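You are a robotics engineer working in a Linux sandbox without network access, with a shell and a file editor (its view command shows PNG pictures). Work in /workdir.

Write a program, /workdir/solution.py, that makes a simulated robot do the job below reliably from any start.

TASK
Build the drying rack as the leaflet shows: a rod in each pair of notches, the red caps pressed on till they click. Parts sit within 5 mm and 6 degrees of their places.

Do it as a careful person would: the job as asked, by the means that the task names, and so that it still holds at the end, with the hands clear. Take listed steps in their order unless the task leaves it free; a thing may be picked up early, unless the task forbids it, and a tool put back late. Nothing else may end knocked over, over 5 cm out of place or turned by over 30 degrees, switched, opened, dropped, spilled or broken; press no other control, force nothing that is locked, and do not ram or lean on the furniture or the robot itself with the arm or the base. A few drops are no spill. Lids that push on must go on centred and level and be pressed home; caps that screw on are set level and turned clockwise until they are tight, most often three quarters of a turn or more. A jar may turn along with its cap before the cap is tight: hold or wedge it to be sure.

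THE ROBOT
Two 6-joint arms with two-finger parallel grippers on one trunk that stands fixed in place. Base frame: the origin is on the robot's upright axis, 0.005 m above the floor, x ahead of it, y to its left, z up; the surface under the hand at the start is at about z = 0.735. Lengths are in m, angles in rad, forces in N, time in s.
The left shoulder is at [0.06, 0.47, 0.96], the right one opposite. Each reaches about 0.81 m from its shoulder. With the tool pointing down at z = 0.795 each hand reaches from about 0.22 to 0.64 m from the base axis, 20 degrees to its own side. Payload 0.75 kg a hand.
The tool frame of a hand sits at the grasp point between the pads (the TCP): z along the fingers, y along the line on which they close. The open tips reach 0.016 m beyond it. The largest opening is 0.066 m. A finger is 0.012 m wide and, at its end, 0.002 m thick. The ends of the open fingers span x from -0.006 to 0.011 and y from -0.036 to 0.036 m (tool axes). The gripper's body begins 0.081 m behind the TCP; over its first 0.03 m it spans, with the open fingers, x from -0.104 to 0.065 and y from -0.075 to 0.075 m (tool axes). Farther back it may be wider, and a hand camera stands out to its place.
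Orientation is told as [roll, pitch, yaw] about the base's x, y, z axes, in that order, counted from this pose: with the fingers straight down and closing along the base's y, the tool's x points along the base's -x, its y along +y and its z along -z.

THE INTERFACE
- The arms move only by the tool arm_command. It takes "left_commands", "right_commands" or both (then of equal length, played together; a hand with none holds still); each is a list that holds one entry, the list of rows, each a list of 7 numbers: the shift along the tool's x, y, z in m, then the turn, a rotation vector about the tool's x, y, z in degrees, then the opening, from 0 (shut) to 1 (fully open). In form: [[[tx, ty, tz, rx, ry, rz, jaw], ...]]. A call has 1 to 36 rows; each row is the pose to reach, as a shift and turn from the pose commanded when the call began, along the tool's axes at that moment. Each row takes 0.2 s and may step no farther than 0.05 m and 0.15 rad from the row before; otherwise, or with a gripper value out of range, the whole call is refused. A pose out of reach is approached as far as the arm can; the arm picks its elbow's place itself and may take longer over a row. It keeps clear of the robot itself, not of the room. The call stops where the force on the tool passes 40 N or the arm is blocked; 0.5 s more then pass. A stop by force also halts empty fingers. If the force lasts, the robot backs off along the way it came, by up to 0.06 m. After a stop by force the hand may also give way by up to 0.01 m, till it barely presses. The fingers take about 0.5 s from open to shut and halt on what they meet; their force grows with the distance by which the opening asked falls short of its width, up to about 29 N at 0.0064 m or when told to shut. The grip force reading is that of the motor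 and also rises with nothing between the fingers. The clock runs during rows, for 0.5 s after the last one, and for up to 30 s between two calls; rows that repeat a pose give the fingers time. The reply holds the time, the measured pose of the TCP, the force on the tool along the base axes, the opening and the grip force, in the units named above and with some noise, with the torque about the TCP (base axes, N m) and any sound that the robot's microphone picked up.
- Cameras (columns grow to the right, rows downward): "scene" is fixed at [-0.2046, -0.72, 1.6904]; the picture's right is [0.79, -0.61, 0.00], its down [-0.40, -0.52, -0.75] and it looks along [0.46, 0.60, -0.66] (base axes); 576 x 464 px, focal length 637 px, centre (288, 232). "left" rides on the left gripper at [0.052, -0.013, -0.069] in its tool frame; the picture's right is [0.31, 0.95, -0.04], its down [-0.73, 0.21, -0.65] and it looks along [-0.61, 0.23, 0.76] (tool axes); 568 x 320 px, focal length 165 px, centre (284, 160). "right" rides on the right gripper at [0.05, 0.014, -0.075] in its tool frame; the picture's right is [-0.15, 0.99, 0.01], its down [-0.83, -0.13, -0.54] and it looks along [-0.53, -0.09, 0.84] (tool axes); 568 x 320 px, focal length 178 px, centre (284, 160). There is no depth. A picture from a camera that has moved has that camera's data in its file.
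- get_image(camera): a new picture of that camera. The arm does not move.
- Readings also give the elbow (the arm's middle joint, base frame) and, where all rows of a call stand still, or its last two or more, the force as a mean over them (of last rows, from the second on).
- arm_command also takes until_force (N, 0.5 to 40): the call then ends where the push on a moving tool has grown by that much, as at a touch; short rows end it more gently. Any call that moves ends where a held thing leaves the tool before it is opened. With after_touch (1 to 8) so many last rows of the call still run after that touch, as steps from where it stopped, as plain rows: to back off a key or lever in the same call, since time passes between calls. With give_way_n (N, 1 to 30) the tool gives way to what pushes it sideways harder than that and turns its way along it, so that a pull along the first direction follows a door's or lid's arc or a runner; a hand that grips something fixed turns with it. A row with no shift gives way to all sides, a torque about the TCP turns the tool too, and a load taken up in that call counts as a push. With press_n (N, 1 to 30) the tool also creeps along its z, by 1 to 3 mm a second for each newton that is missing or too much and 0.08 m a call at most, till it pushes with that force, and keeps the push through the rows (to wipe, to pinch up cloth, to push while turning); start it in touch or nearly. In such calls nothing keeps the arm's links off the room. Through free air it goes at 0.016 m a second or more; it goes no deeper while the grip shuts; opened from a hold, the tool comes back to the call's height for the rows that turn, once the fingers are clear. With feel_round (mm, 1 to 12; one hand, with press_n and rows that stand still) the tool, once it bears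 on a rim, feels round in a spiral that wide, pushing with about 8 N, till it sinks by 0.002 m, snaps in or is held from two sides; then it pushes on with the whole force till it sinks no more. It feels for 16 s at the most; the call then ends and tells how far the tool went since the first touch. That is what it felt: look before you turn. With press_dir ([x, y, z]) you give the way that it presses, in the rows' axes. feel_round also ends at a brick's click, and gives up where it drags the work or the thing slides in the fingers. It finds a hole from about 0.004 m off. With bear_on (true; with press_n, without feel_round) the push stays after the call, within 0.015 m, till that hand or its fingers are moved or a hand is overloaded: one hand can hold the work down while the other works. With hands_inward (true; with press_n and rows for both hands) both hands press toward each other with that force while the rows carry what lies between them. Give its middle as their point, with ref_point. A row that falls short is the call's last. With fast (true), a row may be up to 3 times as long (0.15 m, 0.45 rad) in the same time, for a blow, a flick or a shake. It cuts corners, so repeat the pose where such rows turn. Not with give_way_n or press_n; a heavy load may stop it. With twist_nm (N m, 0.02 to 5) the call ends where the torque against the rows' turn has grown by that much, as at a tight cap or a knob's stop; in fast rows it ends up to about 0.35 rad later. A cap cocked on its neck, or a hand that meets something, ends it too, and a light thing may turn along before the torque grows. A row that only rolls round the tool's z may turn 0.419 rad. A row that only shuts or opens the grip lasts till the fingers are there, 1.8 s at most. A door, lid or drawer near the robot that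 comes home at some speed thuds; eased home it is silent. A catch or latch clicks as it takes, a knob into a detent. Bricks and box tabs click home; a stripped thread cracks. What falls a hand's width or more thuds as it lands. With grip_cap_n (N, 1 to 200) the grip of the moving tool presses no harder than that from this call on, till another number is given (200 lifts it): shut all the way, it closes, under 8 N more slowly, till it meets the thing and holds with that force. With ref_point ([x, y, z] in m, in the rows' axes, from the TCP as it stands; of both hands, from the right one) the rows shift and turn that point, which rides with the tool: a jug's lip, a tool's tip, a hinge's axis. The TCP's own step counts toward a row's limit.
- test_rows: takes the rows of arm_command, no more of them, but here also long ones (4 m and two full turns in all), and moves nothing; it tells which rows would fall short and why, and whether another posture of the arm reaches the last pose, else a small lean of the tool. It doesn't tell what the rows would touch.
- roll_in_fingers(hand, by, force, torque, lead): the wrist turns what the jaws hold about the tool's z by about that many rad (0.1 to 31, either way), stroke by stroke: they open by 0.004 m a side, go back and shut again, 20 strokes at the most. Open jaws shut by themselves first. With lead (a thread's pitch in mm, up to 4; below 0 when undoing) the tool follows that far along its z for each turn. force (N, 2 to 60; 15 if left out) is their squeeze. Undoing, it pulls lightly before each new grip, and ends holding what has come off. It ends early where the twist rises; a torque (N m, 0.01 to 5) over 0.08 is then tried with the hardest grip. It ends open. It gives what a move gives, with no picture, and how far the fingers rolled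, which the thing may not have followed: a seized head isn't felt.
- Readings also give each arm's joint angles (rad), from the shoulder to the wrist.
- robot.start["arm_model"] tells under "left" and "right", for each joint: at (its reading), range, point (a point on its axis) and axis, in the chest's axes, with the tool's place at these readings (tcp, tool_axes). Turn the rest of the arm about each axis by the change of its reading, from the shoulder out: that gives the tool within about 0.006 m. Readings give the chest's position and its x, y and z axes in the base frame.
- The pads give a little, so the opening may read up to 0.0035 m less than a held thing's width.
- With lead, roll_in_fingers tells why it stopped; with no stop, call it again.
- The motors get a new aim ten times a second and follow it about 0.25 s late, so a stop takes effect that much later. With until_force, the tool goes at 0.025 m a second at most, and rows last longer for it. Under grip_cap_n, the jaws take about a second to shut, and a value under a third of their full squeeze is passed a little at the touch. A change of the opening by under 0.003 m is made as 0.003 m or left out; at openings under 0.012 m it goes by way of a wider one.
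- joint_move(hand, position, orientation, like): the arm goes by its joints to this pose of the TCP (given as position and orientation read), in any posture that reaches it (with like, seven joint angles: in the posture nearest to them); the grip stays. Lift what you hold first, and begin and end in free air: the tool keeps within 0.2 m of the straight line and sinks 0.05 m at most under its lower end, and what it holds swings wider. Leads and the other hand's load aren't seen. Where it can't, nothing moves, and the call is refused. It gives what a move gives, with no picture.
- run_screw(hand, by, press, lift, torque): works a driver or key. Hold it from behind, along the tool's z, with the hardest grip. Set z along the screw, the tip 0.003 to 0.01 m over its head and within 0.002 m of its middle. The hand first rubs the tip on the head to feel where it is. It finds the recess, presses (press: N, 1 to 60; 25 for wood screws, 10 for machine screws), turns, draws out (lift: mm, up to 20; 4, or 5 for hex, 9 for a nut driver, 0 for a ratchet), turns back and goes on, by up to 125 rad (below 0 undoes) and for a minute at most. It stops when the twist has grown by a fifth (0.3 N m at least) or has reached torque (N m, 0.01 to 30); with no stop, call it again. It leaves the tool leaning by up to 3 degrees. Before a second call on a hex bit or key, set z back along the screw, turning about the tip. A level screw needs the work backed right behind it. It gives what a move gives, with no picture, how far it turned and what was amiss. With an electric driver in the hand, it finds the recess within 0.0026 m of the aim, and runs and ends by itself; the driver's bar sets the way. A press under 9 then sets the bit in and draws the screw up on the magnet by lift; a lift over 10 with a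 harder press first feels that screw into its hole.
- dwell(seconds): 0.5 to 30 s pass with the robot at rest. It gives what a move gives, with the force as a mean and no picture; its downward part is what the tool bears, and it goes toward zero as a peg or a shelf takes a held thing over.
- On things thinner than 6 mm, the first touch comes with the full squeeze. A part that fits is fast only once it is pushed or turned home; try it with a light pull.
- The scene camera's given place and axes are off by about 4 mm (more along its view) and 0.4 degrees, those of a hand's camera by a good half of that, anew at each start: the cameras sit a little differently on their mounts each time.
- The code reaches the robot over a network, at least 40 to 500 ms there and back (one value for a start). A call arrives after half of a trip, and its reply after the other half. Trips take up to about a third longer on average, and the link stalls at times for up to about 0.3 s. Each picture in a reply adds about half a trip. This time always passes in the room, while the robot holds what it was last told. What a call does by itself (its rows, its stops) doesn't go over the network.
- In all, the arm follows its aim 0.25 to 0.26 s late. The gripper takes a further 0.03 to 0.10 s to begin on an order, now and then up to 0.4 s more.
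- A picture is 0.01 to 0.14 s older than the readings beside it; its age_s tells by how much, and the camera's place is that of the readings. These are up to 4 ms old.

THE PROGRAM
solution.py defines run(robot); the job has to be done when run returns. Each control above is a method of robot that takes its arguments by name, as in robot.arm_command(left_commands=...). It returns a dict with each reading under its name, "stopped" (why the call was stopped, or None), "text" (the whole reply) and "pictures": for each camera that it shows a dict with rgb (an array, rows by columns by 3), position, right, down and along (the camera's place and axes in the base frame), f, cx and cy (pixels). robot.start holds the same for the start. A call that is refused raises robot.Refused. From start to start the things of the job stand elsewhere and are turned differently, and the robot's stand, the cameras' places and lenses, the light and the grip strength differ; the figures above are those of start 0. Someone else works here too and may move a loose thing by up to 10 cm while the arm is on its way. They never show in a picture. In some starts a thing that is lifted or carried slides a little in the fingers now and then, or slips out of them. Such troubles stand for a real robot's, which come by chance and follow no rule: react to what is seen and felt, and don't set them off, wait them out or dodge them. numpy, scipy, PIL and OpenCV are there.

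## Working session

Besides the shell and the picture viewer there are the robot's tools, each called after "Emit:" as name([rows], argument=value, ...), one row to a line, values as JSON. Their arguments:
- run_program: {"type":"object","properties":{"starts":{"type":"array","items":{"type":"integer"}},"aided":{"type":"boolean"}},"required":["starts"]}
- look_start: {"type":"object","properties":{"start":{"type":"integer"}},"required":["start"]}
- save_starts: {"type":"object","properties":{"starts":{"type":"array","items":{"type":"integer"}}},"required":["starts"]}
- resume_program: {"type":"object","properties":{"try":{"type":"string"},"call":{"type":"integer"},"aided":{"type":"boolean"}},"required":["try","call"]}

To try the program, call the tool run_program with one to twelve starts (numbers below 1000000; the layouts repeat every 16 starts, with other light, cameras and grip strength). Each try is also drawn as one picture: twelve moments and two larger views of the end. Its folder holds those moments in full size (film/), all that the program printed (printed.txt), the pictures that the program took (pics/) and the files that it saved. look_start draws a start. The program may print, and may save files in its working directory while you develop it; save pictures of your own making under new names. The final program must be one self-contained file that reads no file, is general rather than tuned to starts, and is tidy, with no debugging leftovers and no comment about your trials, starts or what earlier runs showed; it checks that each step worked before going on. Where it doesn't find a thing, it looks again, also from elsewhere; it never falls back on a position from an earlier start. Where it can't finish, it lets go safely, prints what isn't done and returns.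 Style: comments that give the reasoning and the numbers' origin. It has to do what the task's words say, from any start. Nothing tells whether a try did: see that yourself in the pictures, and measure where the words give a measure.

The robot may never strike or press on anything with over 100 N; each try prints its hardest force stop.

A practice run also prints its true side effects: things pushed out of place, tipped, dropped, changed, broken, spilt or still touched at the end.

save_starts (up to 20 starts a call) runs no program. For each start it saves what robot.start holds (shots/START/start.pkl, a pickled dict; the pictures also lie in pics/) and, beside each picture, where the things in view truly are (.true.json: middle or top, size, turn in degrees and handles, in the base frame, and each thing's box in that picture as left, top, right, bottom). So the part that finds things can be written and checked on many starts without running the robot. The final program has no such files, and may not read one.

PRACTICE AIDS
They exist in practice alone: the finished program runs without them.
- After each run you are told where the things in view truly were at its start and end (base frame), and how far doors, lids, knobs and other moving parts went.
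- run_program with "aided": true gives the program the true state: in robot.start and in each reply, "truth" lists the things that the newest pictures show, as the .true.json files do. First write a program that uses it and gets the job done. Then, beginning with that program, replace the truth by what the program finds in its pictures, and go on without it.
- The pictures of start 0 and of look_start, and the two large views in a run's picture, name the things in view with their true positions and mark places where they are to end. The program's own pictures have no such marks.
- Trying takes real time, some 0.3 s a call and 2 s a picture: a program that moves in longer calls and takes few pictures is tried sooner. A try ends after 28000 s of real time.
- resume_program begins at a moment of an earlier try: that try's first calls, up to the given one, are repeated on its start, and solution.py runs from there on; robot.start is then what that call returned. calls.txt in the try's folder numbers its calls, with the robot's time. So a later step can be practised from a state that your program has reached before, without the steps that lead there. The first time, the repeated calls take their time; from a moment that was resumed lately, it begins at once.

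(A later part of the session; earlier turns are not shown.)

```bash
cd /workdir && cat src/a_math.py src/b_arm.py; cat t_plan.py off.py dev/log.py
```

```text
"""Builds the drying rack: posts, teal rails, lower rods, yellow rails, red caps, upper rods.

The arms' readings are off by far more than the fits allow, so all aiming is done by sight. Edge models of the
parts are laid onto the pictures of all three cameras, and one filter keeps the parts' poses together with the
errors of arms and cameras. A part is lined up over its seat until the pictures agree, lowered by feel, and looked
at again after the hand has let go. Whatever goes wrong is a Setback: the robot takes stock and tries anew.
"""
import itertools
from collections import namedtuple

import cv2
import numpy as np
from scipy.spatial import ConvexHull, cKDTree
from scipy.spatial.transform import Rotation

MM, DEG = 1e-3, np.pi / 180
EX, EY, EZ = np.eye(3)
HANDS = ("left", "right")
OTHER = {"left": "right", "right": "left"}


# ---------------------------------------------------------------- geometry

def norm(v):
    return np.sqrt(np.sum(np.square(v), axis=-1))


def unit(v):
    return np.asarray(v) / np.maximum(norm(v), 1e-12)[..., None]


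def wrap(angle, period=2 * np.pi):
    return (angle + period / 2) % period - period / 2


def rot(vector):
    return cv2.Rodrigues(np.array(vector, float))[0]


def rotvec(R):
    return Rotation.from_matrix(R).as_rotvec()


def pose(p=(0, 0, 0), R=np.eye(3)):
    """A 4 by 4 pose, or an array of them."""
    T = np.zeros(np.broadcast_shapes(np.shape(p)[:-1], np.shape(R)[:-2]) + (4, 4))
    T[..., :3, :3], T[..., :3, 3], T[..., 3, 3] = R, p, 1
    return T


def inv(T):
    return np.linalg.inv(T)


def apply(T, points):
    """Rows of points, taken from the frame of each pose to the outer frame."""
    return np.asarray(points) @ T[..., :3, :3].swapaxes(-1, -2) + T[..., None, :3, 3]


def nudge(v):
    """The pose of a small motion: three shifts, then a rotation vector."""
    return pose(v[:3], rot(v[3:]))


def shifted(T, by):
    return pose(T[..., :3, 3] + by, T[..., :3, :3])


def gap(A, B):
    """Shift and turn, in the outer frame's axes, that take pose A to pose B."""
    return np.r_[B[:3, 3] - A[:3, 3], rotvec(B[:3, :3] @ A[:3, :3].T)]


def advanced(T, v):
    """The inverse of gap: advanced(A, gap(A, B)) is B."""
    return pose(T[:3, 3] + v[:3], rot(v[3:]) @ T[:3, :3])


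def heading(v):
    return np.arctan2(v[1], v[0])


def swing(a, b):
    """The smallest rotation that takes direction a to direction b."""
    axis = np.cross(a, b)
    return rot(unit(axis) * np.arctan2(norm(axis), np.dot(a, b)))


def axes_along(z, x):
    """Rotations whose third axis is z and whose first is as near to x as can be."""
    z = unit(z)
    y = unit(np.cross(z, x))
    return np.stack(np.broadcast_arrays(np.cross(y, z), y, z), -1)


# ---------------------------------------------------------------- the arms' build

# Link lengths as in robot.start["arm_model"]. The joints are counted right-handed about z, y, y, z, y, z.
SHOULDER = {"left": np.array([0.06, 0.47, 0.96]), "right": np.array([0.06, -0.47, 0.96])}
UPPER_ARM, FOREARM, WRIST = np.array([0.06, 0, 0.3]), 0.3, 0.2
# The model's ranges less a little. The elbow stays bent by 0.25 rad and the wrist by 0.12 rad, always
# to the same side, so that the robot's own choice of posture is the one that is reckoned with here.
JOINT_LOW = np.array([-2.0, -1.7, 0.45, -3.03, 0.12, -3.03])
JOINT_HIGH = np.array([2.0, 1.215, 2.95, 3.03, 2.18, 3.03])
# Kept free when planning, for the corrections that the pictures ask for later.
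JOINT_SPARE = np.array([0.05, 0.04, 0.12, 0.15, 0.13, 0.15])


def turns(axis, angles):
    """Rotation matrices about one axis, for an array of angles."""
    K = np.cross(np.eye(3), axis)
    angles = np.asarray(angles)[..., None, None]
    return np.eye(3) + np.sin(angles) * K + (1 - np.cos(angles)) * (K @ K)


def forward(hand, q):
    """Poses of the upper arm, the forearm and the tool."""
    q = np.moveaxis(q, -1, 0)
    upper = turns(EZ, q[0]) @ turns(EY, q[1])
    fore = upper @ turns(EY, q[2]) @ turns(EZ, q[3])
    tool = fore @ turns(EY, q[4]) @ turns(EZ, q[5])
    elbow = SHOULDER[hand] + upper @ UPPER_ARM
    tcp = elbow + FOREARM * fore[..., 2] + WRIST * tool[..., 2]
    return pose(SHOULDER[hand], upper), pose(elbow, fore), pose(tcp, tool)


def inverse(hand, T):
    """Joint angles for tool poses. A pose that is too far away gives a straight elbow."""
    w = T[..., :3, 3] - WRIST * T[..., :3, 2] - SHOULDER[hand]
    a, crook = norm(UPPER_ARM), np.arctan2(UPPER_ARM[0], UPPER_ARM[2])
    bend = np.arccos(np.clip((norm(w) ** 2 - a * a - FOREARM ** 2) / (2 * a * FOREARM), -1, 1))
    pan = np.arctan2(w[..., 1], w[..., 0])
    lift = (np.arctan2(norm(w[..., :2]), w[..., 2]) - crook
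            - np.arctan2(FOREARM * np.sin(bend), a + FOREARM * np.cos(bend)))
    M = turns(EY, -lift - bend - crook) @ turns(EZ, -pan) @ T[..., :3, :3]
    return np.stack([pan, lift, bend + crook, np.arctan2(M[..., 1, 2], M[..., 0, 2]),
                     np.arccos(np.clip(M[..., 2, 2], -1, 1)), np.arctan2(M[..., 2, 1], -M[..., 2, 0])], -1)


def in_range(q, spare=1.0):
    return np.all((q > JOINT_LOW + spare * JOINT_SPARE) & (q < JOINT_HIGH - spare * JOINT_SPARE), -1)


def strain(q):
    """Grows from 0 to about 1 for each joint that nears the end of its range."""
    room = np.minimum(q - JOINT_LOW, JOINT_HIGH - q) / JOINT_SPARE
    return np.exp((1 - room.clip(1)) / 1.5).sum(-1)


def jacobian(hand, q):
    """Shift and turn of the tool for a turn of each joint, 6 by 6."""
    upper, fore, tool = (T[:3].T for T in forward(hand, q))
    axes = np.array([EZ, upper[1], upper[1], fore[2], fore[1], tool[2]])
    points = np.array([upper[3], upper[3], fore[3], fore[3], tool[3] - WRIST * tool[2], tool[3]])
    return np.c_[np.cross(axes, tool[3] - points), axes].T


def solid(corners):
    """A convex body as 18 planes (outward normal, offset), repeated where it has fewer."""
    return np.resize(np.unique(ConvexHull(corners).equations.round(6) + 0.0, axis=0), (18, 4))


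def box(low, high):
    return solid(list(itertools.product(*zip(low, high))))


def placed(solids, T, scale=1.0, grow=0.0):
    normals = solids[..., :3] @ T[:3, :3].T
    return np.concatenate([normals, (scale * solids[..., 3] - normals @ T[:3, 3] - grow)[..., None]], -1)


def outside(solids, points):
    """How far, at the least, each point is from the nearest of the solids."""
    return (np.tensordot(points, solids[..., :3], (-1, -1)) + solids[..., 3]).max(-1).min(-1)


def hidden(solids, eye, points):
    """Which of the points lie behind or in one of the solids, seen from the eye."""
    a = solids @ np.r_[eye, 1]
    b = (points @ solids[..., :3].reshape(-1, 3).T).reshape(len(points), *a.shape) + solids[..., 3]
    i, j = np.nonzero(~((a > 0) & (b > 0)).any(-1))
    a, b = a[j], b[i, j]
    t = a / np.where(a == b, 1, a - b)
    through = np.where(a > 0, t, 0).max(-1) < np.where(b > 0, t, 1).min(-1)
    return np.bincount(i[through], minlength=len(points)) > 0


class Limb:
    """A convex piece of an arm, given by sections (z, x from, x to, y from, y to) in mm of its link's frame."""

    def __init__(self, link, sections, finger=0):
        self.link, self.finger = link, finger
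        sections = np.array(sections) * MM
        skin = []
        for a, b in zip(sections, sections[1:]):
            for z, x0, x1, y0, y1 in np.linspace(a, b, int(abs(a[0] - b[0]) / 0.03) + 2):
                xs, ys = (np.linspace(u, v, int(abs(u - v) / 0.04) + 2) for u, v in ((x0, x1), (y0, y1)))
                skin += [(x, y * (finger or 1), z) for x in xs for y in ys if x in (x0, x1) or y in (y0, y1)]
        self.skin = np.unique(skin, axis=0)
        self.solid = solid(self.skin)
        self.middle = self.skin.mean(0)
        self.radius = norm(self.skin - self.middle).max()

    def frame(self, links, opening):
        return links[self.link] @ pose(EY * self.finger * opening / 2) if self.finger else links[self.link]


def limbs(camera):
    """An arm's pieces: the sizes that the task tells, the rest measured in pictures. The camera comes last."""
    finger = [(16, -5, 8, 0, 2.5), (0, -11, 13, 0, 8), (-25, -19, 20, 0, 17), (-55, -28, 28, 0, 24),
              (-78, -28, 28, 0, 24)]
    x, y, z = camera / MM
    return [Limb(0, [(40, -30, 45, -45, 45), (325, -30, 85, -45, 45)]),
            Limb(1, [(-25, -50, 50, -50, 50), (110, -45, 45, -45, 45)]),
            Limb(1, [(110, -25, 25, -25, 25), (220, -28, 28, -48, 48), (322, -25, 25, -48, 48)]),
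            Limb(2, finger, 1), Limb(2, finger, -1),
            Limb(2, [(-76, -28, 22, -75, 75), (-112, -28, 22, -75, 75)]),
            Limb(2, [(-112, -36, 30, -38, 38), (-160, -36, 36, -48, 48), (-220, -30, 30, -48, 48)]),
            Limb(2, [(-90, -100, -28, -24, 24), (-115, -113, -28, -24, 24), (-140, -108, -28, -24, 24)]),
            Limb(2, [(z + 12, 30, x + 15, y - 15, y + 15), (z - 22, 20, x + 15, y - 15, y + 15)])]


# The plate that the arms stand on, which may overhang the table, and the mast between them.
TRUNK = np.array([box((-0.3, -0.63, 0.8), (0.19, 0.63, 0.835)), box((-0.15, -0.05, 0.8), (0.05, 0.05, 1.4))])
"""feasibility of all plans from the true layouts"""
from off import *
def world(s):
    b,V=fresh(start(s));T=truth(s);tb=[t for t in T if 'base' in t['name']][0];k=tb['size'][0]/.29
    b.x[b.slot['scale']]=np.log(k);b.x[b.slot['table']]=tb['foot_top_z'][0]-.738;z=spread(.1,.01)
    for t in T:
        kind=[n for n in KIT if all(w in t['name'].split() for w in n.split())][0];th=b.missing(kind)[0];R=rot(t['yaw']*DEG*EZ);c=np.array(t['centre'])
        if kind in('post','rod'): R=R@rot(90*DEG*EX)*1;R=R@rot(np.pi*EX) if kind=='post' else R;P=pose(c-(kind=='post')*.098*k*R[:,2],R)
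        else:
            if 'rail' in kind: R=R@rot(90*DEG*EZ)
            P=pose([*c[:2],t['foot_top_z'][0]],R)
        b.put(th,'table',P,z)
    rods=sorted([t for t in b.known() if t.kind=='rod'],key=lambda t:b.middle(t)[1])
    b.put(b.missing('rod')[0],'table',shifted(b.where(rods[-1]),b.middle(rods[-1])-b.middle(rods[-2])),z)
    ps=sorted([t for t in b.known() if t.kind=='post' or 'rail' in t.kind],key=lambda t:b.middle(t)[0]);a,e=b.middle(ps[0]),b.middle(ps[-1]);n=np.cross(unit((e-a)*[1,1,0]),EZ)
    for f in (0,.4,.75,1): p=a+f*(e-a)+n*.125*k;b.put(b.missing('cap')[0],'table',pose([*p[:2],b.table+.005]),z)
    return b
def descr(H):
    return 'at%s z%s x%s'%((apply(H,[PAD])[0]/MM).round().astype(int),H[:3,2].round(1),H[:3,0].round(1))
if __name__=='__main__':
  for s in map(int,sys.argv[1:]):
    b=world(s);j=Job.__new__(Job);j.belief=b;j.steps=rack(b);j.seats=sum(j.steps,[]);t0=time.time()
    j.grips={k:Grips(b,k) for k in list(KIT)[1:]};o='%d %s'%(s,b.where(b.base)[:2,3]);last=None
    while (seat:=j.next_seat()):
        part=j.choose(seat);g=j.grips[part.kind]
        stops=[Seat("cap", [(rail, (x, 0, TOOTH))]) for x in (-36,0,36) for rail in j.seats if part.kind == "cap" and rail.kind == "yellow rail"]
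        p=Plan(b,g,part,seat,stops);c,h,H=p.picking();w=h[0]
        while c<np.inf and stops and len(w)<8:
            part.parent,part.local=h,inv(H);_,pl,_=p.setting()
            if pl is seat: break
            b.put(part,'table',pl.pose(b),spread(0,0));_,h,H=p.picking();w+='_'+h[0]
        if c<np.inf:
            part.parent,part.local=h,inv(H)
            while p.passing().min()<p.setting()[0]:
                try: X,H=p.meeting()
                except Setback: w+='!';break
                h=OTHER[h];part.parent,part.local=h,inv(H);w+=h[0]
            if 'rail' in part.kind: w+='(%s%d)'%('side' if abs(H[2,1])>.5 else 'top' if apply(H,[PAD])[0,2]<.014 else 'sh',apply(H,[PAD])[0,0]/MM)
            if 'post' in part.kind: w+='(%d%s)'%(apply(H,[PAD])[0,2]/MM,'v^'[int(H[2,0]>0)])
        o+=(' | ' if part.kind!=last else ' ')+'%s%.1f'%(w,c);last=part.kind
        b.put(part,b.base,seat.pose(b),spread(0,0));seat.part=part;seat.checks=2
    print(o,'%.0fs'%(time.time()-t0),flush=True)
import build
open('/workdir/lib.py','w').write(build.source([]))
import lib
from lib import *
from mont import mont
from tr import truth,start
import pickle,time,sys,glob
np.set_printoptions(precision=2,suppress=True,linewidth=200)
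def rd(r,h): return pose(r[h+'_position'],Rotation.from_euler('xyz',r[h+'_orientation']).as_matrix()@np.diag([-1.,1,-1]))
def fresh(S):
    b=Belief();V={c:View(c,S['pictures'][c]) for c in('scene','left','right')}
    b.mount['scene']=V['scene'].given
    for h in HANDS:
        T=rd(S,h);b.mount[h]=inv(T)@V[h].given;b.read(h,inverse(h,T));b.opening[h]=S[h+'_opening'];b.limbs[h]=limbs(b.mount[h][:3,3])
    return b,V
def overlay(b,v,z=2,things=None,arms=False):
    im=cv2.resize(v.rgb[:,:,::-1],None,fx=z,fy=z,interpolation=cv2.INTER_CUBIC)
    for t in things or b.known():
        f=Fitter(b,v,t)
        if f.choose_visible():
            for u in (f.samples()[0]+.5)*z-.5: cv2.circle(im,(int(round(u[0])),int(round(u[1]))),1 if z>3 else 0,(255,0,200),-1)
    if arms:
        C=b.camera(v.camera)[0]
        for h in HANDS:
            L=[shifted(T,b[h,'stand']) for T in forward(h,b.posture(h))]
            for l in b.limbs[h]:
                if h==v.camera and not l.finger: continue
                P=apply(inv(C)@l.frame(L,b.opening[h]),l.skin);P=P[P[:,2]>.005]
                if len(P)>2: cv2.polylines(im,[cv2.convexHull(((v.project(P)+.5)*z).astype(np.int32))],True,(0,255,0))
    return im
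import zlib
_src=open('/workdir/dev/log.py').read();exec(_src[_src.index('def state'):_src.index('class Spy')])
def rundir(r):
    if '/' in str(r): return r
    a=str(r).split(':');return sorted(glob.glob('/workdir/runs/%s_start%s'%(('%03d'%int(a[0]),a[1]) if len(a)>1 else ('*',a[0]))))[-1]
def load(r,n):
    c,p,s=pickle.loads(zlib.decompress(open('%s/v%04d.pkl'%(rundir(r),n),'rb').read()))
    p['rgb']=cv2.imdecode(p['rgb'],1);b=Belief();restore(b,s);v=View(c,p);v.id=n
    return b,v
def label(im,t): cv2.putText(im,str(t),(5,18),0,.6,(0,255,0),2);return im
def job(r,c=None):
    f=sorted(glob.glob(rundir(r)+'/c[0-9]*.pkl'));f=f[-1] if c is None else [x for x in f if int(x[-9:-4])<=c][-1]
    s=pickle.load(open(f,'rb'));j=Job.__new__(Job);b=j.belief=Belief();restore(b,s['b']);j.steps=rack(b);j.seats=sum(j.steps,[])
    for seat,(p,d,n) in zip(j.seats,s['seats']): seat.part,seat.checks=None if p is None else b.things[p],d
    j.grips={k:Grips(b,k) for k in list(KIT)[1:]}
    return j,b
import pickle as _pk, time as _tm, copy as _cp, sys as _sys
np.set_printoptions(precision=2, suppress=True, linewidth=200)
class _D: pass
D = _D(); D.n = 0; D.calls = []; D.t = 0; D.f = open('log.txt', 'w'); D.t0 = _tm.time(); D.c = 0
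def L(*a):
    print('[%4d %5.0f]' % (D.c, D.t), *a, file=D.f, flush=True)
def state(b):
    ix = {t: i for i, t in enumerate(b.things)}
    return dict(x=b.x.copy(), P=b.P.copy(), reading=dict(b.reading), opening=dict(b.opening), mount=dict(b.mount), leaflet=b.leaflet,
                things=[(ix.get(t.parent, t.parent), t.local, {k: v for k, v in vars(t).items() if k not in ('parent', 'local')}) for t in b.things],
                extra={k: v for k, v in vars(b).items() if k in ('trays',)})
def restore(b, s):
    b.x, b.P, b.leaflet = s['x'].copy(), s['P'].copy(), s['leaflet']
    b.reading, b.opening, b.mount = dict(s['reading']), dict(s['opening']), dict(s['mount'])
    vars(b).update(s.get('extra', {}))
    for h in HANDS: b.limbs[h] = limbs(b.mount[h][:3, 3])
    for t, (p, l, e) in zip(b.things, s['things']):
        t.parent, t.local = b.things[p] if isinstance(p, int) else p, l
        vars(t).update(e)
class Spy:
    def __init__(s, r): s.r = r; s.start = r.start; s.Refused = r.Refused
    def __getattr__(s, name):
        def f(**k):
            r = getattr(s.r, name)(**k); D.c += 1
            if name == 'get_image':
                p = r['pictures'][k['camera']]; D.pic = {a: p[a] for a in p.keys()}
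            elif 't' in r:
                D.t = r['t']
                if r['stopped'] or 'reach' in r['text'] or any(w in r['text'] for w in ('sound', 'click', 'thud', 'hear', 'microph')) or 'press_n' in k or 'short' in r['text']:
                    L('TEXT', name, ' | '.join(l for l in r['text'].split('\n') if not l.startswith(('left_', 'right_', 'chest', 't:')))[:500])
            return r
        return f
_snap = Eyes.snap
def snap(self, camera):
    v = _snap(self, camera); D.n += 1; v.id = D.n
    p = dict(D.pic); p['rgb'] = cv2.imencode('.png', np.array(p['rgb']))[1]
    import zlib
    open('v%04d.pkl' % D.n, 'wb').write(zlib.compress(_pk.dumps((camera, p, state(self.belief))), 1))
    return v
Eyes.snap = snap
_study = Eyes.study
def study(self, view, things):
    b = self.belief
    before = {t: b.relative(view.camera, t)[0] for t in things}
    fits = _study(self, view, things)
    o = ''
    for t, f in fits.items():
        g = gap(before[t], b.relative(view.camera, t)[0])
        o += ' %s%d %.2f/%d(%.1f,%.1f)' % (t.kind[:4], b.things.index(t), f.support, f.length, norm(g[:3]) / MM, norm(g[3:]) / DEG)
    L('  see v%d %s' % (getattr(view, 'id', 0), view.camera), o)
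    return fits
Eyes.study = study
_send = Arms.send
def send(self, hand, poses, **o):
    try: _send(self, hand, poses, **o)
    finally:
        r = self.reply
        D.calls.append((hand, _sys._getframe(2).f_code.co_name, len(poses), inverse(hand, poses[-1]), self.belief.reading[hand].copy(), self.trim[hand].copy(), list(r[hand + '_wrist_force']) + list(r[hand + '_moment']), D.t, D.c, r[hand + '_opening']))
Arms.send = send
def finish():
    _pk.dump(D.calls, open('calls.pkl', 'wb')); print('calls', D.c, 't', D.t, 'wall %.0f' % (_tm.time() - D.t0), 'cpu %.0f' % _tm.process_time(), 'pics', D.n, 'MB', __import__('resource').getrusage(0).ru_maxrss // 1000)
def wrap_(cls, name, before=None, after=None):
    f = getattr(cls, name)
    def g(self, *a, **k):
        if before: before(self, *a, **k)
        try: r = f(self, *a, **k)
        except Setback as e:
            if not hasattr(e, 'logged'): e.logged = 1; L('SETBACK in', name, e.args[0])
            raise
        if after: after(r, self, *a, **k)
        return r
    setattr(cls, name, g)
def nm(b, t): return '%s%d' % (t.kind[:4], b.things.index(t))
def descr(H): return 'at%s z%s x%s' % ((apply(H, [PAD])[0] / MM).round().astype(int), H[:3, 2].round(1), H[:3, 0].round(1))
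def f1(v): return '[' + ' '.join('%.1f' % x for x in np.ravel(v)) + ']'
def _stepped(r, s, hand, T, push=None):
    L('    step', hand[0], 'z%.1f' % ((s.belief.where(hand)[2, 3] - s.belief.table) / MM), 'off', f1(gap(s.belief.where(hand), T) / spread(1, 1)), '' if push is None else 'push %.1f' % push, 'F', f1(s.reply[hand + '_wrist_force']), 'o%.1f' % (s.belief.opening[hand] / MM))
wrap_(Arms, 'step', None, _stepped)
wrap_(Arms, 'travel', None, lambda r, s, hand, T: L('   travel', hand[0], _sys._getframe(2).f_code.co_name, f1(T[:3, 3] * 100), 'q', f1(s.belief.reading[hand]), 'off %.1f' % (norm(gap(s.belief.where(hand), T)[:3]) / MM)))
wrap_(Hands, 'take', lambda s, hand, part, grips, hold: L(' TAKE', hand, nm(s.belief, part), descr(hold), 'toolz', f1((s.belief.where(part) @ hold)[:3, 2])),
      lambda r, s, hand, part, grips, hold: L('  took o%.1f' % (s.belief.opening[hand] / MM), 'grip', s.arms.reply[hand + '_grip_force']))
wrap_(Hands, 'fit', lambda s, part, grips, seat, like: L(' FIT', part.parent, nm(s.belief, part)))
wrap_(Hands, 'press', lambda s, part, seat, hand, touch: L(' PRESS', hand, descr(touch)))
def _measured(r, s, part, seat, *a):
    b = s.belief; h, aside, turn = seat.misfit(b, part)
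    L('  measured', nm(b, part), 'h', f1(h / MM), 'aside %.1f turn %.1f' % (aside / MM, turn / DEG), 'sd', f1([np.sqrt(np.diag(b.uncertainty(part, m, p))) / MM for m, p in zip(seat.bearers, seat.points(b, seat.ledges[0]))]), descr(inv(part.local)) if part.parent in HANDS else '')
wrap_(Hands, 'measure', None, _measured)
wrap_(Eyes, 'seek', None, lambda r, s, kinds, n: L(' SEEK', n, 'missing', [t.kind for t in s.belief.on(None)]))
_find = find
def find(b, view, kind, least):
    m = b.missing(kind); t = _tm.process_time(); r = _find(b, view, kind, least)
    if m: L('  find v%d' % getattr(view, 'id', 0), kind, ' '.join('%s%s z%s' % (nm(b, x), f1(b.middle(x) * 100), f1(b.where(x)[:3, 2])) for x in m if x.parent), 'left', f1([merit(f) for f in r[:3]]), '%.1fs' % (_tm.process_time() - t))
    return r
def _fill(j, seat):
    b = j.belief; ix = {t: i for i, t in enumerate(b.things)}; a = j.arms
    L('SEAT' if not seat.checks else 'recheck', j.seats.index(seat), seat.kind, f1(seat.pose(b)[:3, 3] * 100), 'base', f1(b.where(b.base)[:3, 3] / MM), '%.1f' % (heading(b.where(b.base)[:3, 0]) / DEG), 'scale %.4f' % b.scale)
    _pk.dump(dict(b=state(b), seats=[(ix.get(s.part), s.checks, s.setbacks) for s in j.seats], arms=(a.aim, a.jaws, a.trim, a.astray), clicks=a.clicks, c=D.c, n=D.n), open('c%05d.pkl' % D.c, 'wb'))
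    if sum(s.checks > 0 for s in j.seats) >= STOP or sum(s.setbacks for s in j.seats) > MAXSET: raise StopIteration
wrap_(Job, 'fill', _fill)
wrap_(Job, 'take_stock', lambda j, s: L('STOCK'))
wrap_(Job, 'survey')
wrap_(Hands, 'lay_down', lambda s, part, g: L(' LAYDOWN', nm(s.belief, part)))
wrap_(Job, 'forget', lambda j, t: L(' FORGET', nm(j.belief, t)))
STOP, MAXSET, RESUME = 99, 99, None
def run(robot):
    import traceback, base64, zlib
    robot = Spy(robot); j = Job(robot)
    if RESUME:
        s = _pk.loads(zlib.decompress(base64.b64decode(RESUME))); b = j.belief; restore(b, s['b']); a = j.arms
        a.aim, a.jaws, a.trim, a.astray = s['arms']; a.clicks = s.get('clicks', 0); D.c += s['c']; D.n = s['n']; a.take_in(robot.start)
        for seat, (p, d, n) in zip(j.seats, s['seats']): seat.part, seat.checks, seat.setbacks = None if p is None else b.things[p], d, 0
        j.grips = {kind: Grips(b, kind) for kind in list(KIT)[1:]}
    try:
        try: j.work()
        except StopIteration: pass
        L('LEAVE'); j.leave()
    except Exception: L(traceback.format_exc()); print(traceback.format_exc()[-700:])
    print('done', sum(s.checks > 0 for s in j.seats)); finish()
```

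```bash
cd /workdir && cat src/e_vision.py; cat ed.py lg
```

```text
# ---------------------------------------------------------------- seeing

OPPONENTS = np.float32([[0.33, 1, 0.5], [0.33, -1, 0.5], [0.33, 0, -1]])  # brightness and two colour differences
DICE = np.random.default_rng(0)

Fit = namedtuple("Fit", "support weakest length share pose update")


def soft(x):
    return np.clip(0.5 + x, 0, 1)


def agreement(slopes, angle):
    """1 where the colour changes only along the angle, 0.25 where it has no direction, 0 where only across."""
    cosine = (slopes[..., 1] * np.cos(2 * angle) + slopes[..., 2] * np.sin(2 * angle)) / (slopes[..., 0] + 1e-3)
    return np.square((1 + cosine) / 2)


class View:
    """One picture, with the maps that are drawn from it."""

    def __init__(self, camera, picture):
        self.camera, self.rgb, self.f = camera, np.array(picture["rgb"]), picture["f"]
        self.centre = np.array([picture["cx"], picture["cy"]]) - 0.5
        self.size = np.array(self.rgb.shape[1::-1])
        u, _, v = np.linalg.svd(np.c_[picture["right"], picture["down"], picture["along"]])
        self.given = pose(picture["position"], u @ v)
        smooth = cv2.GaussianBlur(self.rgb.astype(np.float32), (0, 0), 0.6)
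        self.colour = smooth @ OPPONENTS
        h, s, v = cv2.split(cv2.cvtColor(smooth / 255, cv2.COLOR_RGB2HSV))
        self.paint = {name: soft((stray - abs(wrap(h - hue, 360))) / 8) * soft(2 * (s - pale) / abs(pale))
                      * soft((rich - s) * 10) * soft((v - dark) * 10)
                      for name, (hue, stray, pale, rich, dark) in PAINTS.items()}
        self.near_paint = np.array([cv2.dilate(like, np.ones((5, 5))) for like in self.paint.values()])
        gx, gy = cv2.Sobel(self.colour, -1, 1, 0) / 8, cv2.Sobel(self.colour, -1, 0, 1) / 8
        xx, xy, yy = (np.einsum("ijk,ijk->ij", a, b) for a, b in ((gx, gx), (gx, gy), (gy, gy)))
        self.slopes = np.dstack([xx + yy, xx - yy, 2 * xy])  # squared, and as a vector at twice their angle
        self.grain = 3 + 1.5 * np.percentile(xx + yy, 40)    # squared slope that noise and texture make
        self.maps = {}

    def project(self, points):
        return points[..., :2] / np.maximum(points[..., 2:], 1e-6) * self.f + self.centre

    def pixels(self, uv):
        return np.moveaxis(np.rint(uv).clip(0, self.size - 1).astype(int), -1, 0)

    def shows(self, points, border=3):
        uv = self.project(points)
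        return np.all((uv > border) & (uv < self.size - 1 - border), -1) & (points[..., 2] > 0.02)

    def ridges(self, blur):
        """Edge strength in eight directions, blurred, less that of the surroundings so that clutter doesn't draw."""
        if blur not in self.maps:
            power = self.slopes[..., 0]
            strength = np.sqrt(power) / (np.sqrt(power) + 8)
            layers = [strength * agreement(self.slopes, np.float32(i * np.pi / 8)) ** 2 for i in range(8)]
            self.maps[blur] = blur * np.array([cv2.GaussianBlur(a, (0, 0), blur) - cv2.blur(a, (8 * blur + 5,) * 2)
                                               for a in layers])
        return self.maps[blur]

    def edges_near(self, uv, normal, reach, paints):
        """For each place, how far along its normal the likeliest edge lies, and how much that one counts."""
        steps = np.arange(-reach - 1, reach + 1.01, 0.5)
        grid = (uv[:, None] + steps[:, None] * normal[:, None]).astype(np.float32)
        along = np.float32(normal[:, None, ::-1] * (1, -1))
        profile = sum(cv2.remap(self.colour, grid + i * along, None, cv2.INTER_CUBIC, borderMode=cv2.BORDER_REPLICATE)
                      for i in (-1, 0, 1)) / 3
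        slope = norm(profile[:, 2:] - profile[:, :-2])
        a, b, c = slope[:, :-2], slope[:, 1:-1], slope[:, 2:]
        peak = (b >= a) & (b > c)
        offset = steps[2:-2] + peak * 0.25 * (a - c) / np.minimum(a - 2 * b + c, -1e-6)
        x, y = self.pixels(grid[:, 2:-2])
        lined_up = agreement(cv2.remap(self.slopes, grid[:, 2:-2], None, cv2.INTER_LINEAR), heading(normal.T)[:, None])
        worth = peak * self.near_paint[paints[:, None], y, x] * soft(2 * lined_up - 1) * b ** 2 / (b ** 2 + self.grain)
        best = np.arange(len(uv)), (worth * b ** 0.35 * np.exp(-2 * (offset / reach) ** 2)).argmax(1)
        return offset[best], worth[best]


class Fitter:
    """Lays a thing's edges onto one picture, starting from where it is believed to be.

    The unknowns are its pose (6) and size, a shift of the picture (2) and a swelling of round flanks.
    The last three, and a little of the others, stand for what shading and blur do to all edges alike.
    """

    SLACK = np.r_[spread(0.12, 0.04), 0.002, 0.15, 0.15, 0.5]

    def __init__(self, belief, view, thing):
        self.belief, self.view, self.thing = belief, view, thing
        self.T, G = belief.relative(view.camera, thing)
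        self.G = np.pad(G, ((0, 3), (0, 0)))
        self.S = self.G @ belief.P @ self.G.T + np.diag(self.SLACK ** 2)
        self.u = np.zeros(10)

    def model(self):
        T, size = self.T @ nudge(self.u[:6]), self.belief.scale * np.exp(self.u[6])
        return T, size, inv(T)[:3, 3] / size

    def choose_visible(self):
        belief, shape = self.belief, self.thing.shape
        T, size, eye = self.model()
        points = shape.outline(eye)[0]
        framed = self.view.shows(apply(T, points * size))
        if framed.sum() < 8:
            return False
        facing = ~hidden(placed(shape.solids, pose(), 1, -0.2 * MM), eye, points)
        seen = np.flatnonzero(framed & facing)
        # What stands in front has moved by its share of the correction found so far.
        kept, belief.x = belief.x, belief.x + belief.P @ self.G.T @ np.linalg.solve(self.S, self.u)
        C = belief.camera(self.view.camera)[0]
        rays = apply(C @ T, points[seen] * size) - C[:3, 3]
        lost = hidden(belief.screens(self.view.camera, [self.thing]), C[:3, 3], C[:3, 3] + rays)
        # An outline doesn't show against a part of the same paint.
        alike = [other for other in belief.known() if other is not self.thing and other.shape.paint == shape.paint]
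        lost |= hidden(belief.solids(alike), C[:3, 3], C[:3, 3] + 4 * rays)
        belief.x, self.seen = kept, seen[~lost]
        self.paints, self.telling = shape.paints[self.seen], shape.telling[self.seen]
        self.share = self.telling.sum() / max(1, shape.telling[facing].sum())
        return len(self.seen) >= 8

    def samples(self):
        """Pixels, normals and lengths of the visible edge samples, and how the pixels go with the unknowns."""
        T, size, eye = self.model()
        points, outward = (a[self.seen] for a in self.thing.shape.outline(eye))
        points, steps = points * size, self.thing.shape.edges[self.seen, 3:6] * size
        ahead = apply(T, points)
        depth = ahead[:, 2, None, None]
        D = self.view.f / depth * (T[:2, :3] - ahead[:, :2, None] / depth * T[2, :3])
        step, swell = (D @ steps[..., None])[..., 0], unit((D @ outward[..., None])[..., 0])
        J = np.concatenate([D, np.cross(points[:, None], D), D @ points[..., None],
                            np.tile(np.eye(2), (len(D), 1, 1)), swell[..., None]], -1)
        uv = self.view.project(ahead) + J[..., 7:] @ self.u[7:]
        return uv, unit(step[:, ::-1] * (-1, 1)), norm(step), J

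    def search(self):
        """Breeds guesses against ever sharper edge maps, where the doubt is more than a pixel."""
        uv, normal, length, J = self.samples()
        weight = length.clip(0, 4) * self.telling
        pick = DICE.choice(len(uv), 200, p=weight / weight.sum())
        root = np.linalg.cholesky(self.S)
        uv, J, layer = uv[pick], J[pick] @ root, np.rint(heading(normal[pick].T) * 8 / np.pi).astype(int) % 8
        doubt = np.sqrt(np.square(J).sum((1, 2)).mean())
        if doubt < 1.3:
            return
        guesses = DICE.normal(size=(2500, 10)) * np.linspace(0, 2.6, 2500)[:, None] ** 0.5
        for blur in [b for b in (4, 4, 2, 2, 1, 1) if b < 0.5 * doubt or b == 1]:
            x, y = self.view.pixels(uv + np.tensordot(guesses, J, (1, 2)))
            paint = 0.3 + 0.7 * self.view.near_paint[self.paints[pick], y, x]
            score = (self.view.ridges(blur)[layer, y, x] * paint).mean(1) - 0.002 * norm(guesses) ** 2
            best = guesses[np.argsort(-score)[:40]]
            a, b, c = best[DICE.integers(40, size=(3, 1000))]
            guesses = a + 0.6 * DICE.random((1000, 1)) * (b - c) + DICE.normal(size=a.shape) * 0.5 * blur / doubt
            guesses[:40] = best
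        self.u = root @ best[0]

    def run(self):
        """The fit, or None if the thing isn't in sight. Of its edges, share are in sight and support there."""
        if not self.choose_visible():
            return None
        self.search()
        if self.u.any() and not self.choose_visible():
            return None
        for reach in (4, 4, 3, 3, 2, 2, 2):
            uv, normal, length, J = self.samples()
            J = np.einsum("ni,nij->nj", normal, J)
            offset, worth = self.view.edges_near(uv, normal, reach, self.paints)
            weight = (length / 3).clip(0, 1) * worth / (1 + (4 * offset / reach) ** 2) ** 1.5
            weight *= 1 / 0.45 ** 2 / (1 + weight.sum() / 100)  # 0.45 px each, and neighbours err together
            information, pull = J.T @ (weight[:, None] * J), J.T @ (weight * (offset + J @ self.u))
            self.u = self.S @ np.linalg.solve(np.eye(10) + information @ self.S, pull)
        there, length = worth * np.exp(-offset ** 4), length.clip(1e-3, 5)
        support = np.average(there, weights=length * self.telling)
        weakest = min(np.average(there, weights=length * (self.telling == sort)) for sort in set(self.telling))
        surprise = self.u @ np.linalg.solve(self.S, self.u)
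        return Fit(support - 0.003 * max(0, surprise - 12), weakest, length.sum(), self.share,
                   self.belief.where(self.thing) @ nudge(self.u[:6]), (self.G, self.S, information, pull))


def bars(belief, view, kind, count):
    """Poses in which a lying part of this kind might be seen: bars of its paint and size that stand out sideways."""
    shape = SHAPES[kind]
    C = belief.camera(view.camera)[0]
    length, width = shape.length * belief.scale, shape.width * belief.scale
    across = min(width / 4, 0.008)
    along = max(length / 32, across)
    flank, n = round((width / 2 + max(0.004, 0.06 * width)) / across), round(length / along) // 2 * 2 + 1
    # The scene camera is searched over all that the arms reach, a hand's camera in the 0.35 m before it.
    middle, radius = ((0.5, 0), 0.72) if view.camera == "scene" else (C[:2, 3] + 0.1 * C[:2, 2], 0.35)
    middle = np.r_[middle, belief.table + 0.02]
    lens = np.array([[view.f, 0, view.centre[0]], [0, view.f, view.centre[1]], [0, 0, 1]])
    picture = np.dstack([view.colour, view.paint[shape.paint]]).astype(np.float32)
    size = int(2 * radius / along), int(2 * radius / across)
    peaks = []
    for yaw in np.arange(0, np.pi, np.pi / 3 if kind == "cap" else min(0.6 * width / length, 0.1)):
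        R = rot(yaw * EZ)
        grid = pose(middle, R) @ np.array([[along, 0, -radius], [0, across, -radius], [0, 0, 0], [0, 0, 1]])
        H = lens @ (inv(C) @ grid)[:3]
        top = cv2.warpPerspective(picture, H, size, flags=cv2.INTER_LINEAR | cv2.WARP_INVERSE_MAP)
        top = cv2.blur(top, (n // 12 * 2 + 1, 1))
        before = H[2, 0] * np.arange(size[0]) + H[2, 1] * np.arange(size[1])[:, None] + H[2, 2] > 0.03
        sides = [(top - np.roll(top, i * flank, 0))[..., :3] for i in (-1, 1)]
        contrast = np.sqrt(np.einsum("ijk,ijk->ij", *sides).clip(0))
        bar = before * cv2.blur(top[..., 3], (1, flank // 2 * 2 + 1)) * contrast / (contrast + 12)
        beyond = cv2.blur(bar, (5, 1))
        score = cv2.blur(bar, (n, 1)) - 0.4 * (np.roll(beyond, n // 2 + 3, 1) + np.roll(beyond, -(n // 2) - 3, 1))
        for j, i in zip(*np.nonzero((score > 0.15) & (score == cv2.dilate(score, np.ones((2 * flank - 1, n)))))):
            peaks.append((score[j, i], (grid @ (i, j, 1))[:3], R))
    kept = []
    for _, p, R in sorted(peaks, key=lambda peak: -peak[0])[:1000]:
        within_reach = p[0] > 0.19 and min(norm((p - s)[:2]) for s in SHOULDER.values()) < 0.82
        twin = any(np.all(abs((p - T[:3, 3]) @ T[:3, :2]) < (length * 0.6, width * 0.8))
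                   and (kind != "base" or abs(R[:, 0] @ T[:3, 0]) > 0.97) for T in kept)
        if within_reach and not twin and len(kept) < count:
            kept.append(pose(p, R))
    return kept


def beside(belief, kind, others):
    """Poses next to long parts: they are laid out in rows, and wood in a pale tray hardly stands out."""
    rows = [other for other in others if kind != "cap" and abs(other.shape.length - SHAPES[kind].length) < 0.005]
    return [belief.berth(other) @ pose(side * EY) for other in rows for side in (-0.037, 0.037)]


def sized(T, scale):
    return pose(T[..., :3, 3] * scale, T[..., :3, :3])


def apart(balls, others):
    """The gap between two sets of balls; below zero where they overlap."""
    return (norm(balls[:, None, :3] - others[:, :3]) - balls[:, 3:] - others[:, 3]).min(initial=1.0)


def trial(belief, view, thing, T):
    """Fits a missing thing as if it lay about at T. None where that place is taken or out of sight."""
    def taken(T, share):
        core = belief.balls(thing, T) * (1, 1, 1, share)
        return any(apart(core, belief.balls(other)) < 0 for other in belief.known())

    if taken(T, 0.2):
        return None
    if thing is belief.base:
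        belief.put(thing, "table", shifted(T, (belief.table - T[2, 3]) * EZ), spread((12, 12, 0), (0, 0, 5)), T)
    else:  # the longer a bar, the less sure its ends and the surer its direction
        length = thing.shape.length
        belief.put(thing, "table", T, spread((4 + 45 * length, 4, 5), (1, 1.3, 0.45 / length)), belief.berth(thing, T))
    fit = Fitter(belief, view, thing).run()
    thing.parent = None
    return fit if fit and fit.length > 25 and fit.support > 0.3 and not taken(fit.pose, 0.6) else None


def merit(fit):
    """A true part that is well in sight gets over 1.1, wood grain and trays' rims get less."""
    return (fit.support + fit.weakest) * min(1, fit.share / 0.35)


def sightings(belief, view, thing, places):
    """What a picture shows of a missing thing at these places, the likeliest first."""
    def tried(place, poses):
        return list(filter(None, (trial(belief, view, thing, place @ sized(T, belief.scale)) for T in poses)))

    fits = []
    for place in places:
        usual = tried(place, thing.shape.lying)
        odd = tried(place, thing.shape.tumbled if usual and max(map(merit, usual)) < 1.5 else [])
        fits += usual + [fit._replace(weakest=fit.weakest - 0.15) for fit in odd]  # with more tries one fits by luck
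    return sorted(fits, key=merit, reverse=True)


def find(belief, view, kind, least):
    """Takes the missing parts of a kind that a picture shows with that merit into the belief. Gives the other fits."""
    missing, doubtful = belief.missing(kind), []
    places = bars(belief, view, kind, KIT[kind] + 9) + beside(belief, kind, belief.on("table")) if missing else []
    while missing and places:
        fits, places = sightings(belief, view, missing[0], places), []
        for first in fits:
            fit = trial(belief, view, missing[0], first.pose) if missing and merit(first) > 0.6 else None
            # Just how a small part lies shows only when nearly all of it is in sight.
            whole = fit and fit.share > (0.45 if kind in ("base", "rod") else 0.8)
            if whole and min(merit(fit), merit(first)) > max(least, merit(first) - 0.15):
                missing[0].parent = "table"
                belief.learn(*fit.update)
                places += beside(belief, kind, [missing.pop(0)])
            elif fit:
                doubtful.append(fit)
    return doubtful
"""from ed import *: sub(file, old, new) / cut(file, start, end, new)"""
import glob
def path(f): return f if '.' in f else glob.glob('/workdir/src/%s_*.py'%f)[0]
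def sub(f,a,b):
    s=open(path(f)).read();assert s.count(a)==1,(f,s.count(a),a);open(path(f),'w').write(s.replace(a,b))
def cut(f,a,e,b):
    s=open(path(f)).read();assert s.count(a)==1,(f,s.count(a),a);i=s.index(a);j=s.index(e,i+1) if e else len(s)
    open(path(f),'w').write(s[:i]+b+s[j:])
#!/bin/bash
# lg RUN START from to [pattern to drop]
awk -v a=$3 -v b=$4 '{c=substr($0,2,4)+0} c>=a&&c<=b' $(printf 'runs/%03d_start%s/log.txt' $1 $2) | grep -vE "${5:-XXXX}" | sed 's/^\[ *\([0-9]*\) *[0-9]*\] */\1 /; s/ at\[.*x\[[^]]*\]$//; s/-0\.0\b/0/g; s/\b0\.0\b/0/g; s/\b0\././g; s/\(left\|right\) joints allow[^|]*|\?//' | cut -c1-170
```

```bash
cd /workdir && ls runs/016_start86 | grep -v '^[vc][0-9]' ; grep -n "SETBACK" runs/016_start*/log.txt | cut -c1-170 | grep -v start80 | head -40
```

```text
calls.pkl
calls.txt
film
film.png
log.txt
pics
printed.txt
solution.py
runs/016_start86/log.txt:810:[ 720  1118] SETBACK in step the right arm stopped: stopped in row 3 (right hand): the force on the tool passed its limit at 43 N (the readin
runs/016_start86/log.txt:907:[ 809  1246] SETBACK in fill the cap isn't home
runs/016_start86/log.txt:914:[ 811  1250] SETBACK in fill no way to bring the cap to its place
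runs/016_start86/log.txt:920:[ 812  1250] SETBACK in fill no way to bring the cap to its place
runs/016_start86/log.txt:926:[ 813  1250] SETBACK in fill no way to bring the cap to its place
runs/016_start86/log.txt:932:[ 814  1250] SETBACK in fill no way to bring the cap to its place
runs/016_start86/log.txt:938:[ 815  1250] SETBACK in fill no way to bring the cap to its place
runs/016_start86/log.txt:944:[ 816  1250] SETBACK in fill no way to bring the cap to its place
runs/016_start86/log.txt:950:[ 817  1250] SETBACK in fill no way to bring the cap to its place
runs/016_start86/log.txt:956:[ 818  1250] SETBACK in fill no way to bring the cap to its place
runs/016_start86/log.txt:962:[ 819  1250] SETBACK in fill no way to bring the cap to its place
runs/016_start86/log.txt:968:[ 820  1250] SETBACK in fill no way to bring the cap to its place
runs/016_start86/log.txt:974:[ 821  1250] SETBACK in fill no way to bring the cap to its place
runs/016_start89/log.txt:1052:[ 952  1450] SETBACK in take the cap isn't where it was seen
runs/016_start89/log.txt:1084:[ 972  1496] SETBACK in fill a cap had to be searched for
runs/016_start91/log.txt:1113:[ 994  1680] SETBACK in take the cap isn't where it was seen
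runs/016_start91/log.txt:1145:[1014  1732] SETBACK in fill a cap had to be searched for
runs/016_start93/log.txt:136:[  97   216] SETBACK in fill test of laying down
runs/016_start93/log.txt:408:[ 345   524] SETBACK in fill test of laying down
runs/016_start93/log.txt:644:[ 565   786] SETBACK in fill test of laying down
runs/016_start93/log.txt:899:[ 794  1081] SETBACK in fill test of laying down
runs/016_start93/log.txt:1065:[ 951  1316] SETBACK in fill test of laying down
runs/016_start93/log.txt:1321:[1191  1636] SETBACK in take the fingers don't get round the cap
```

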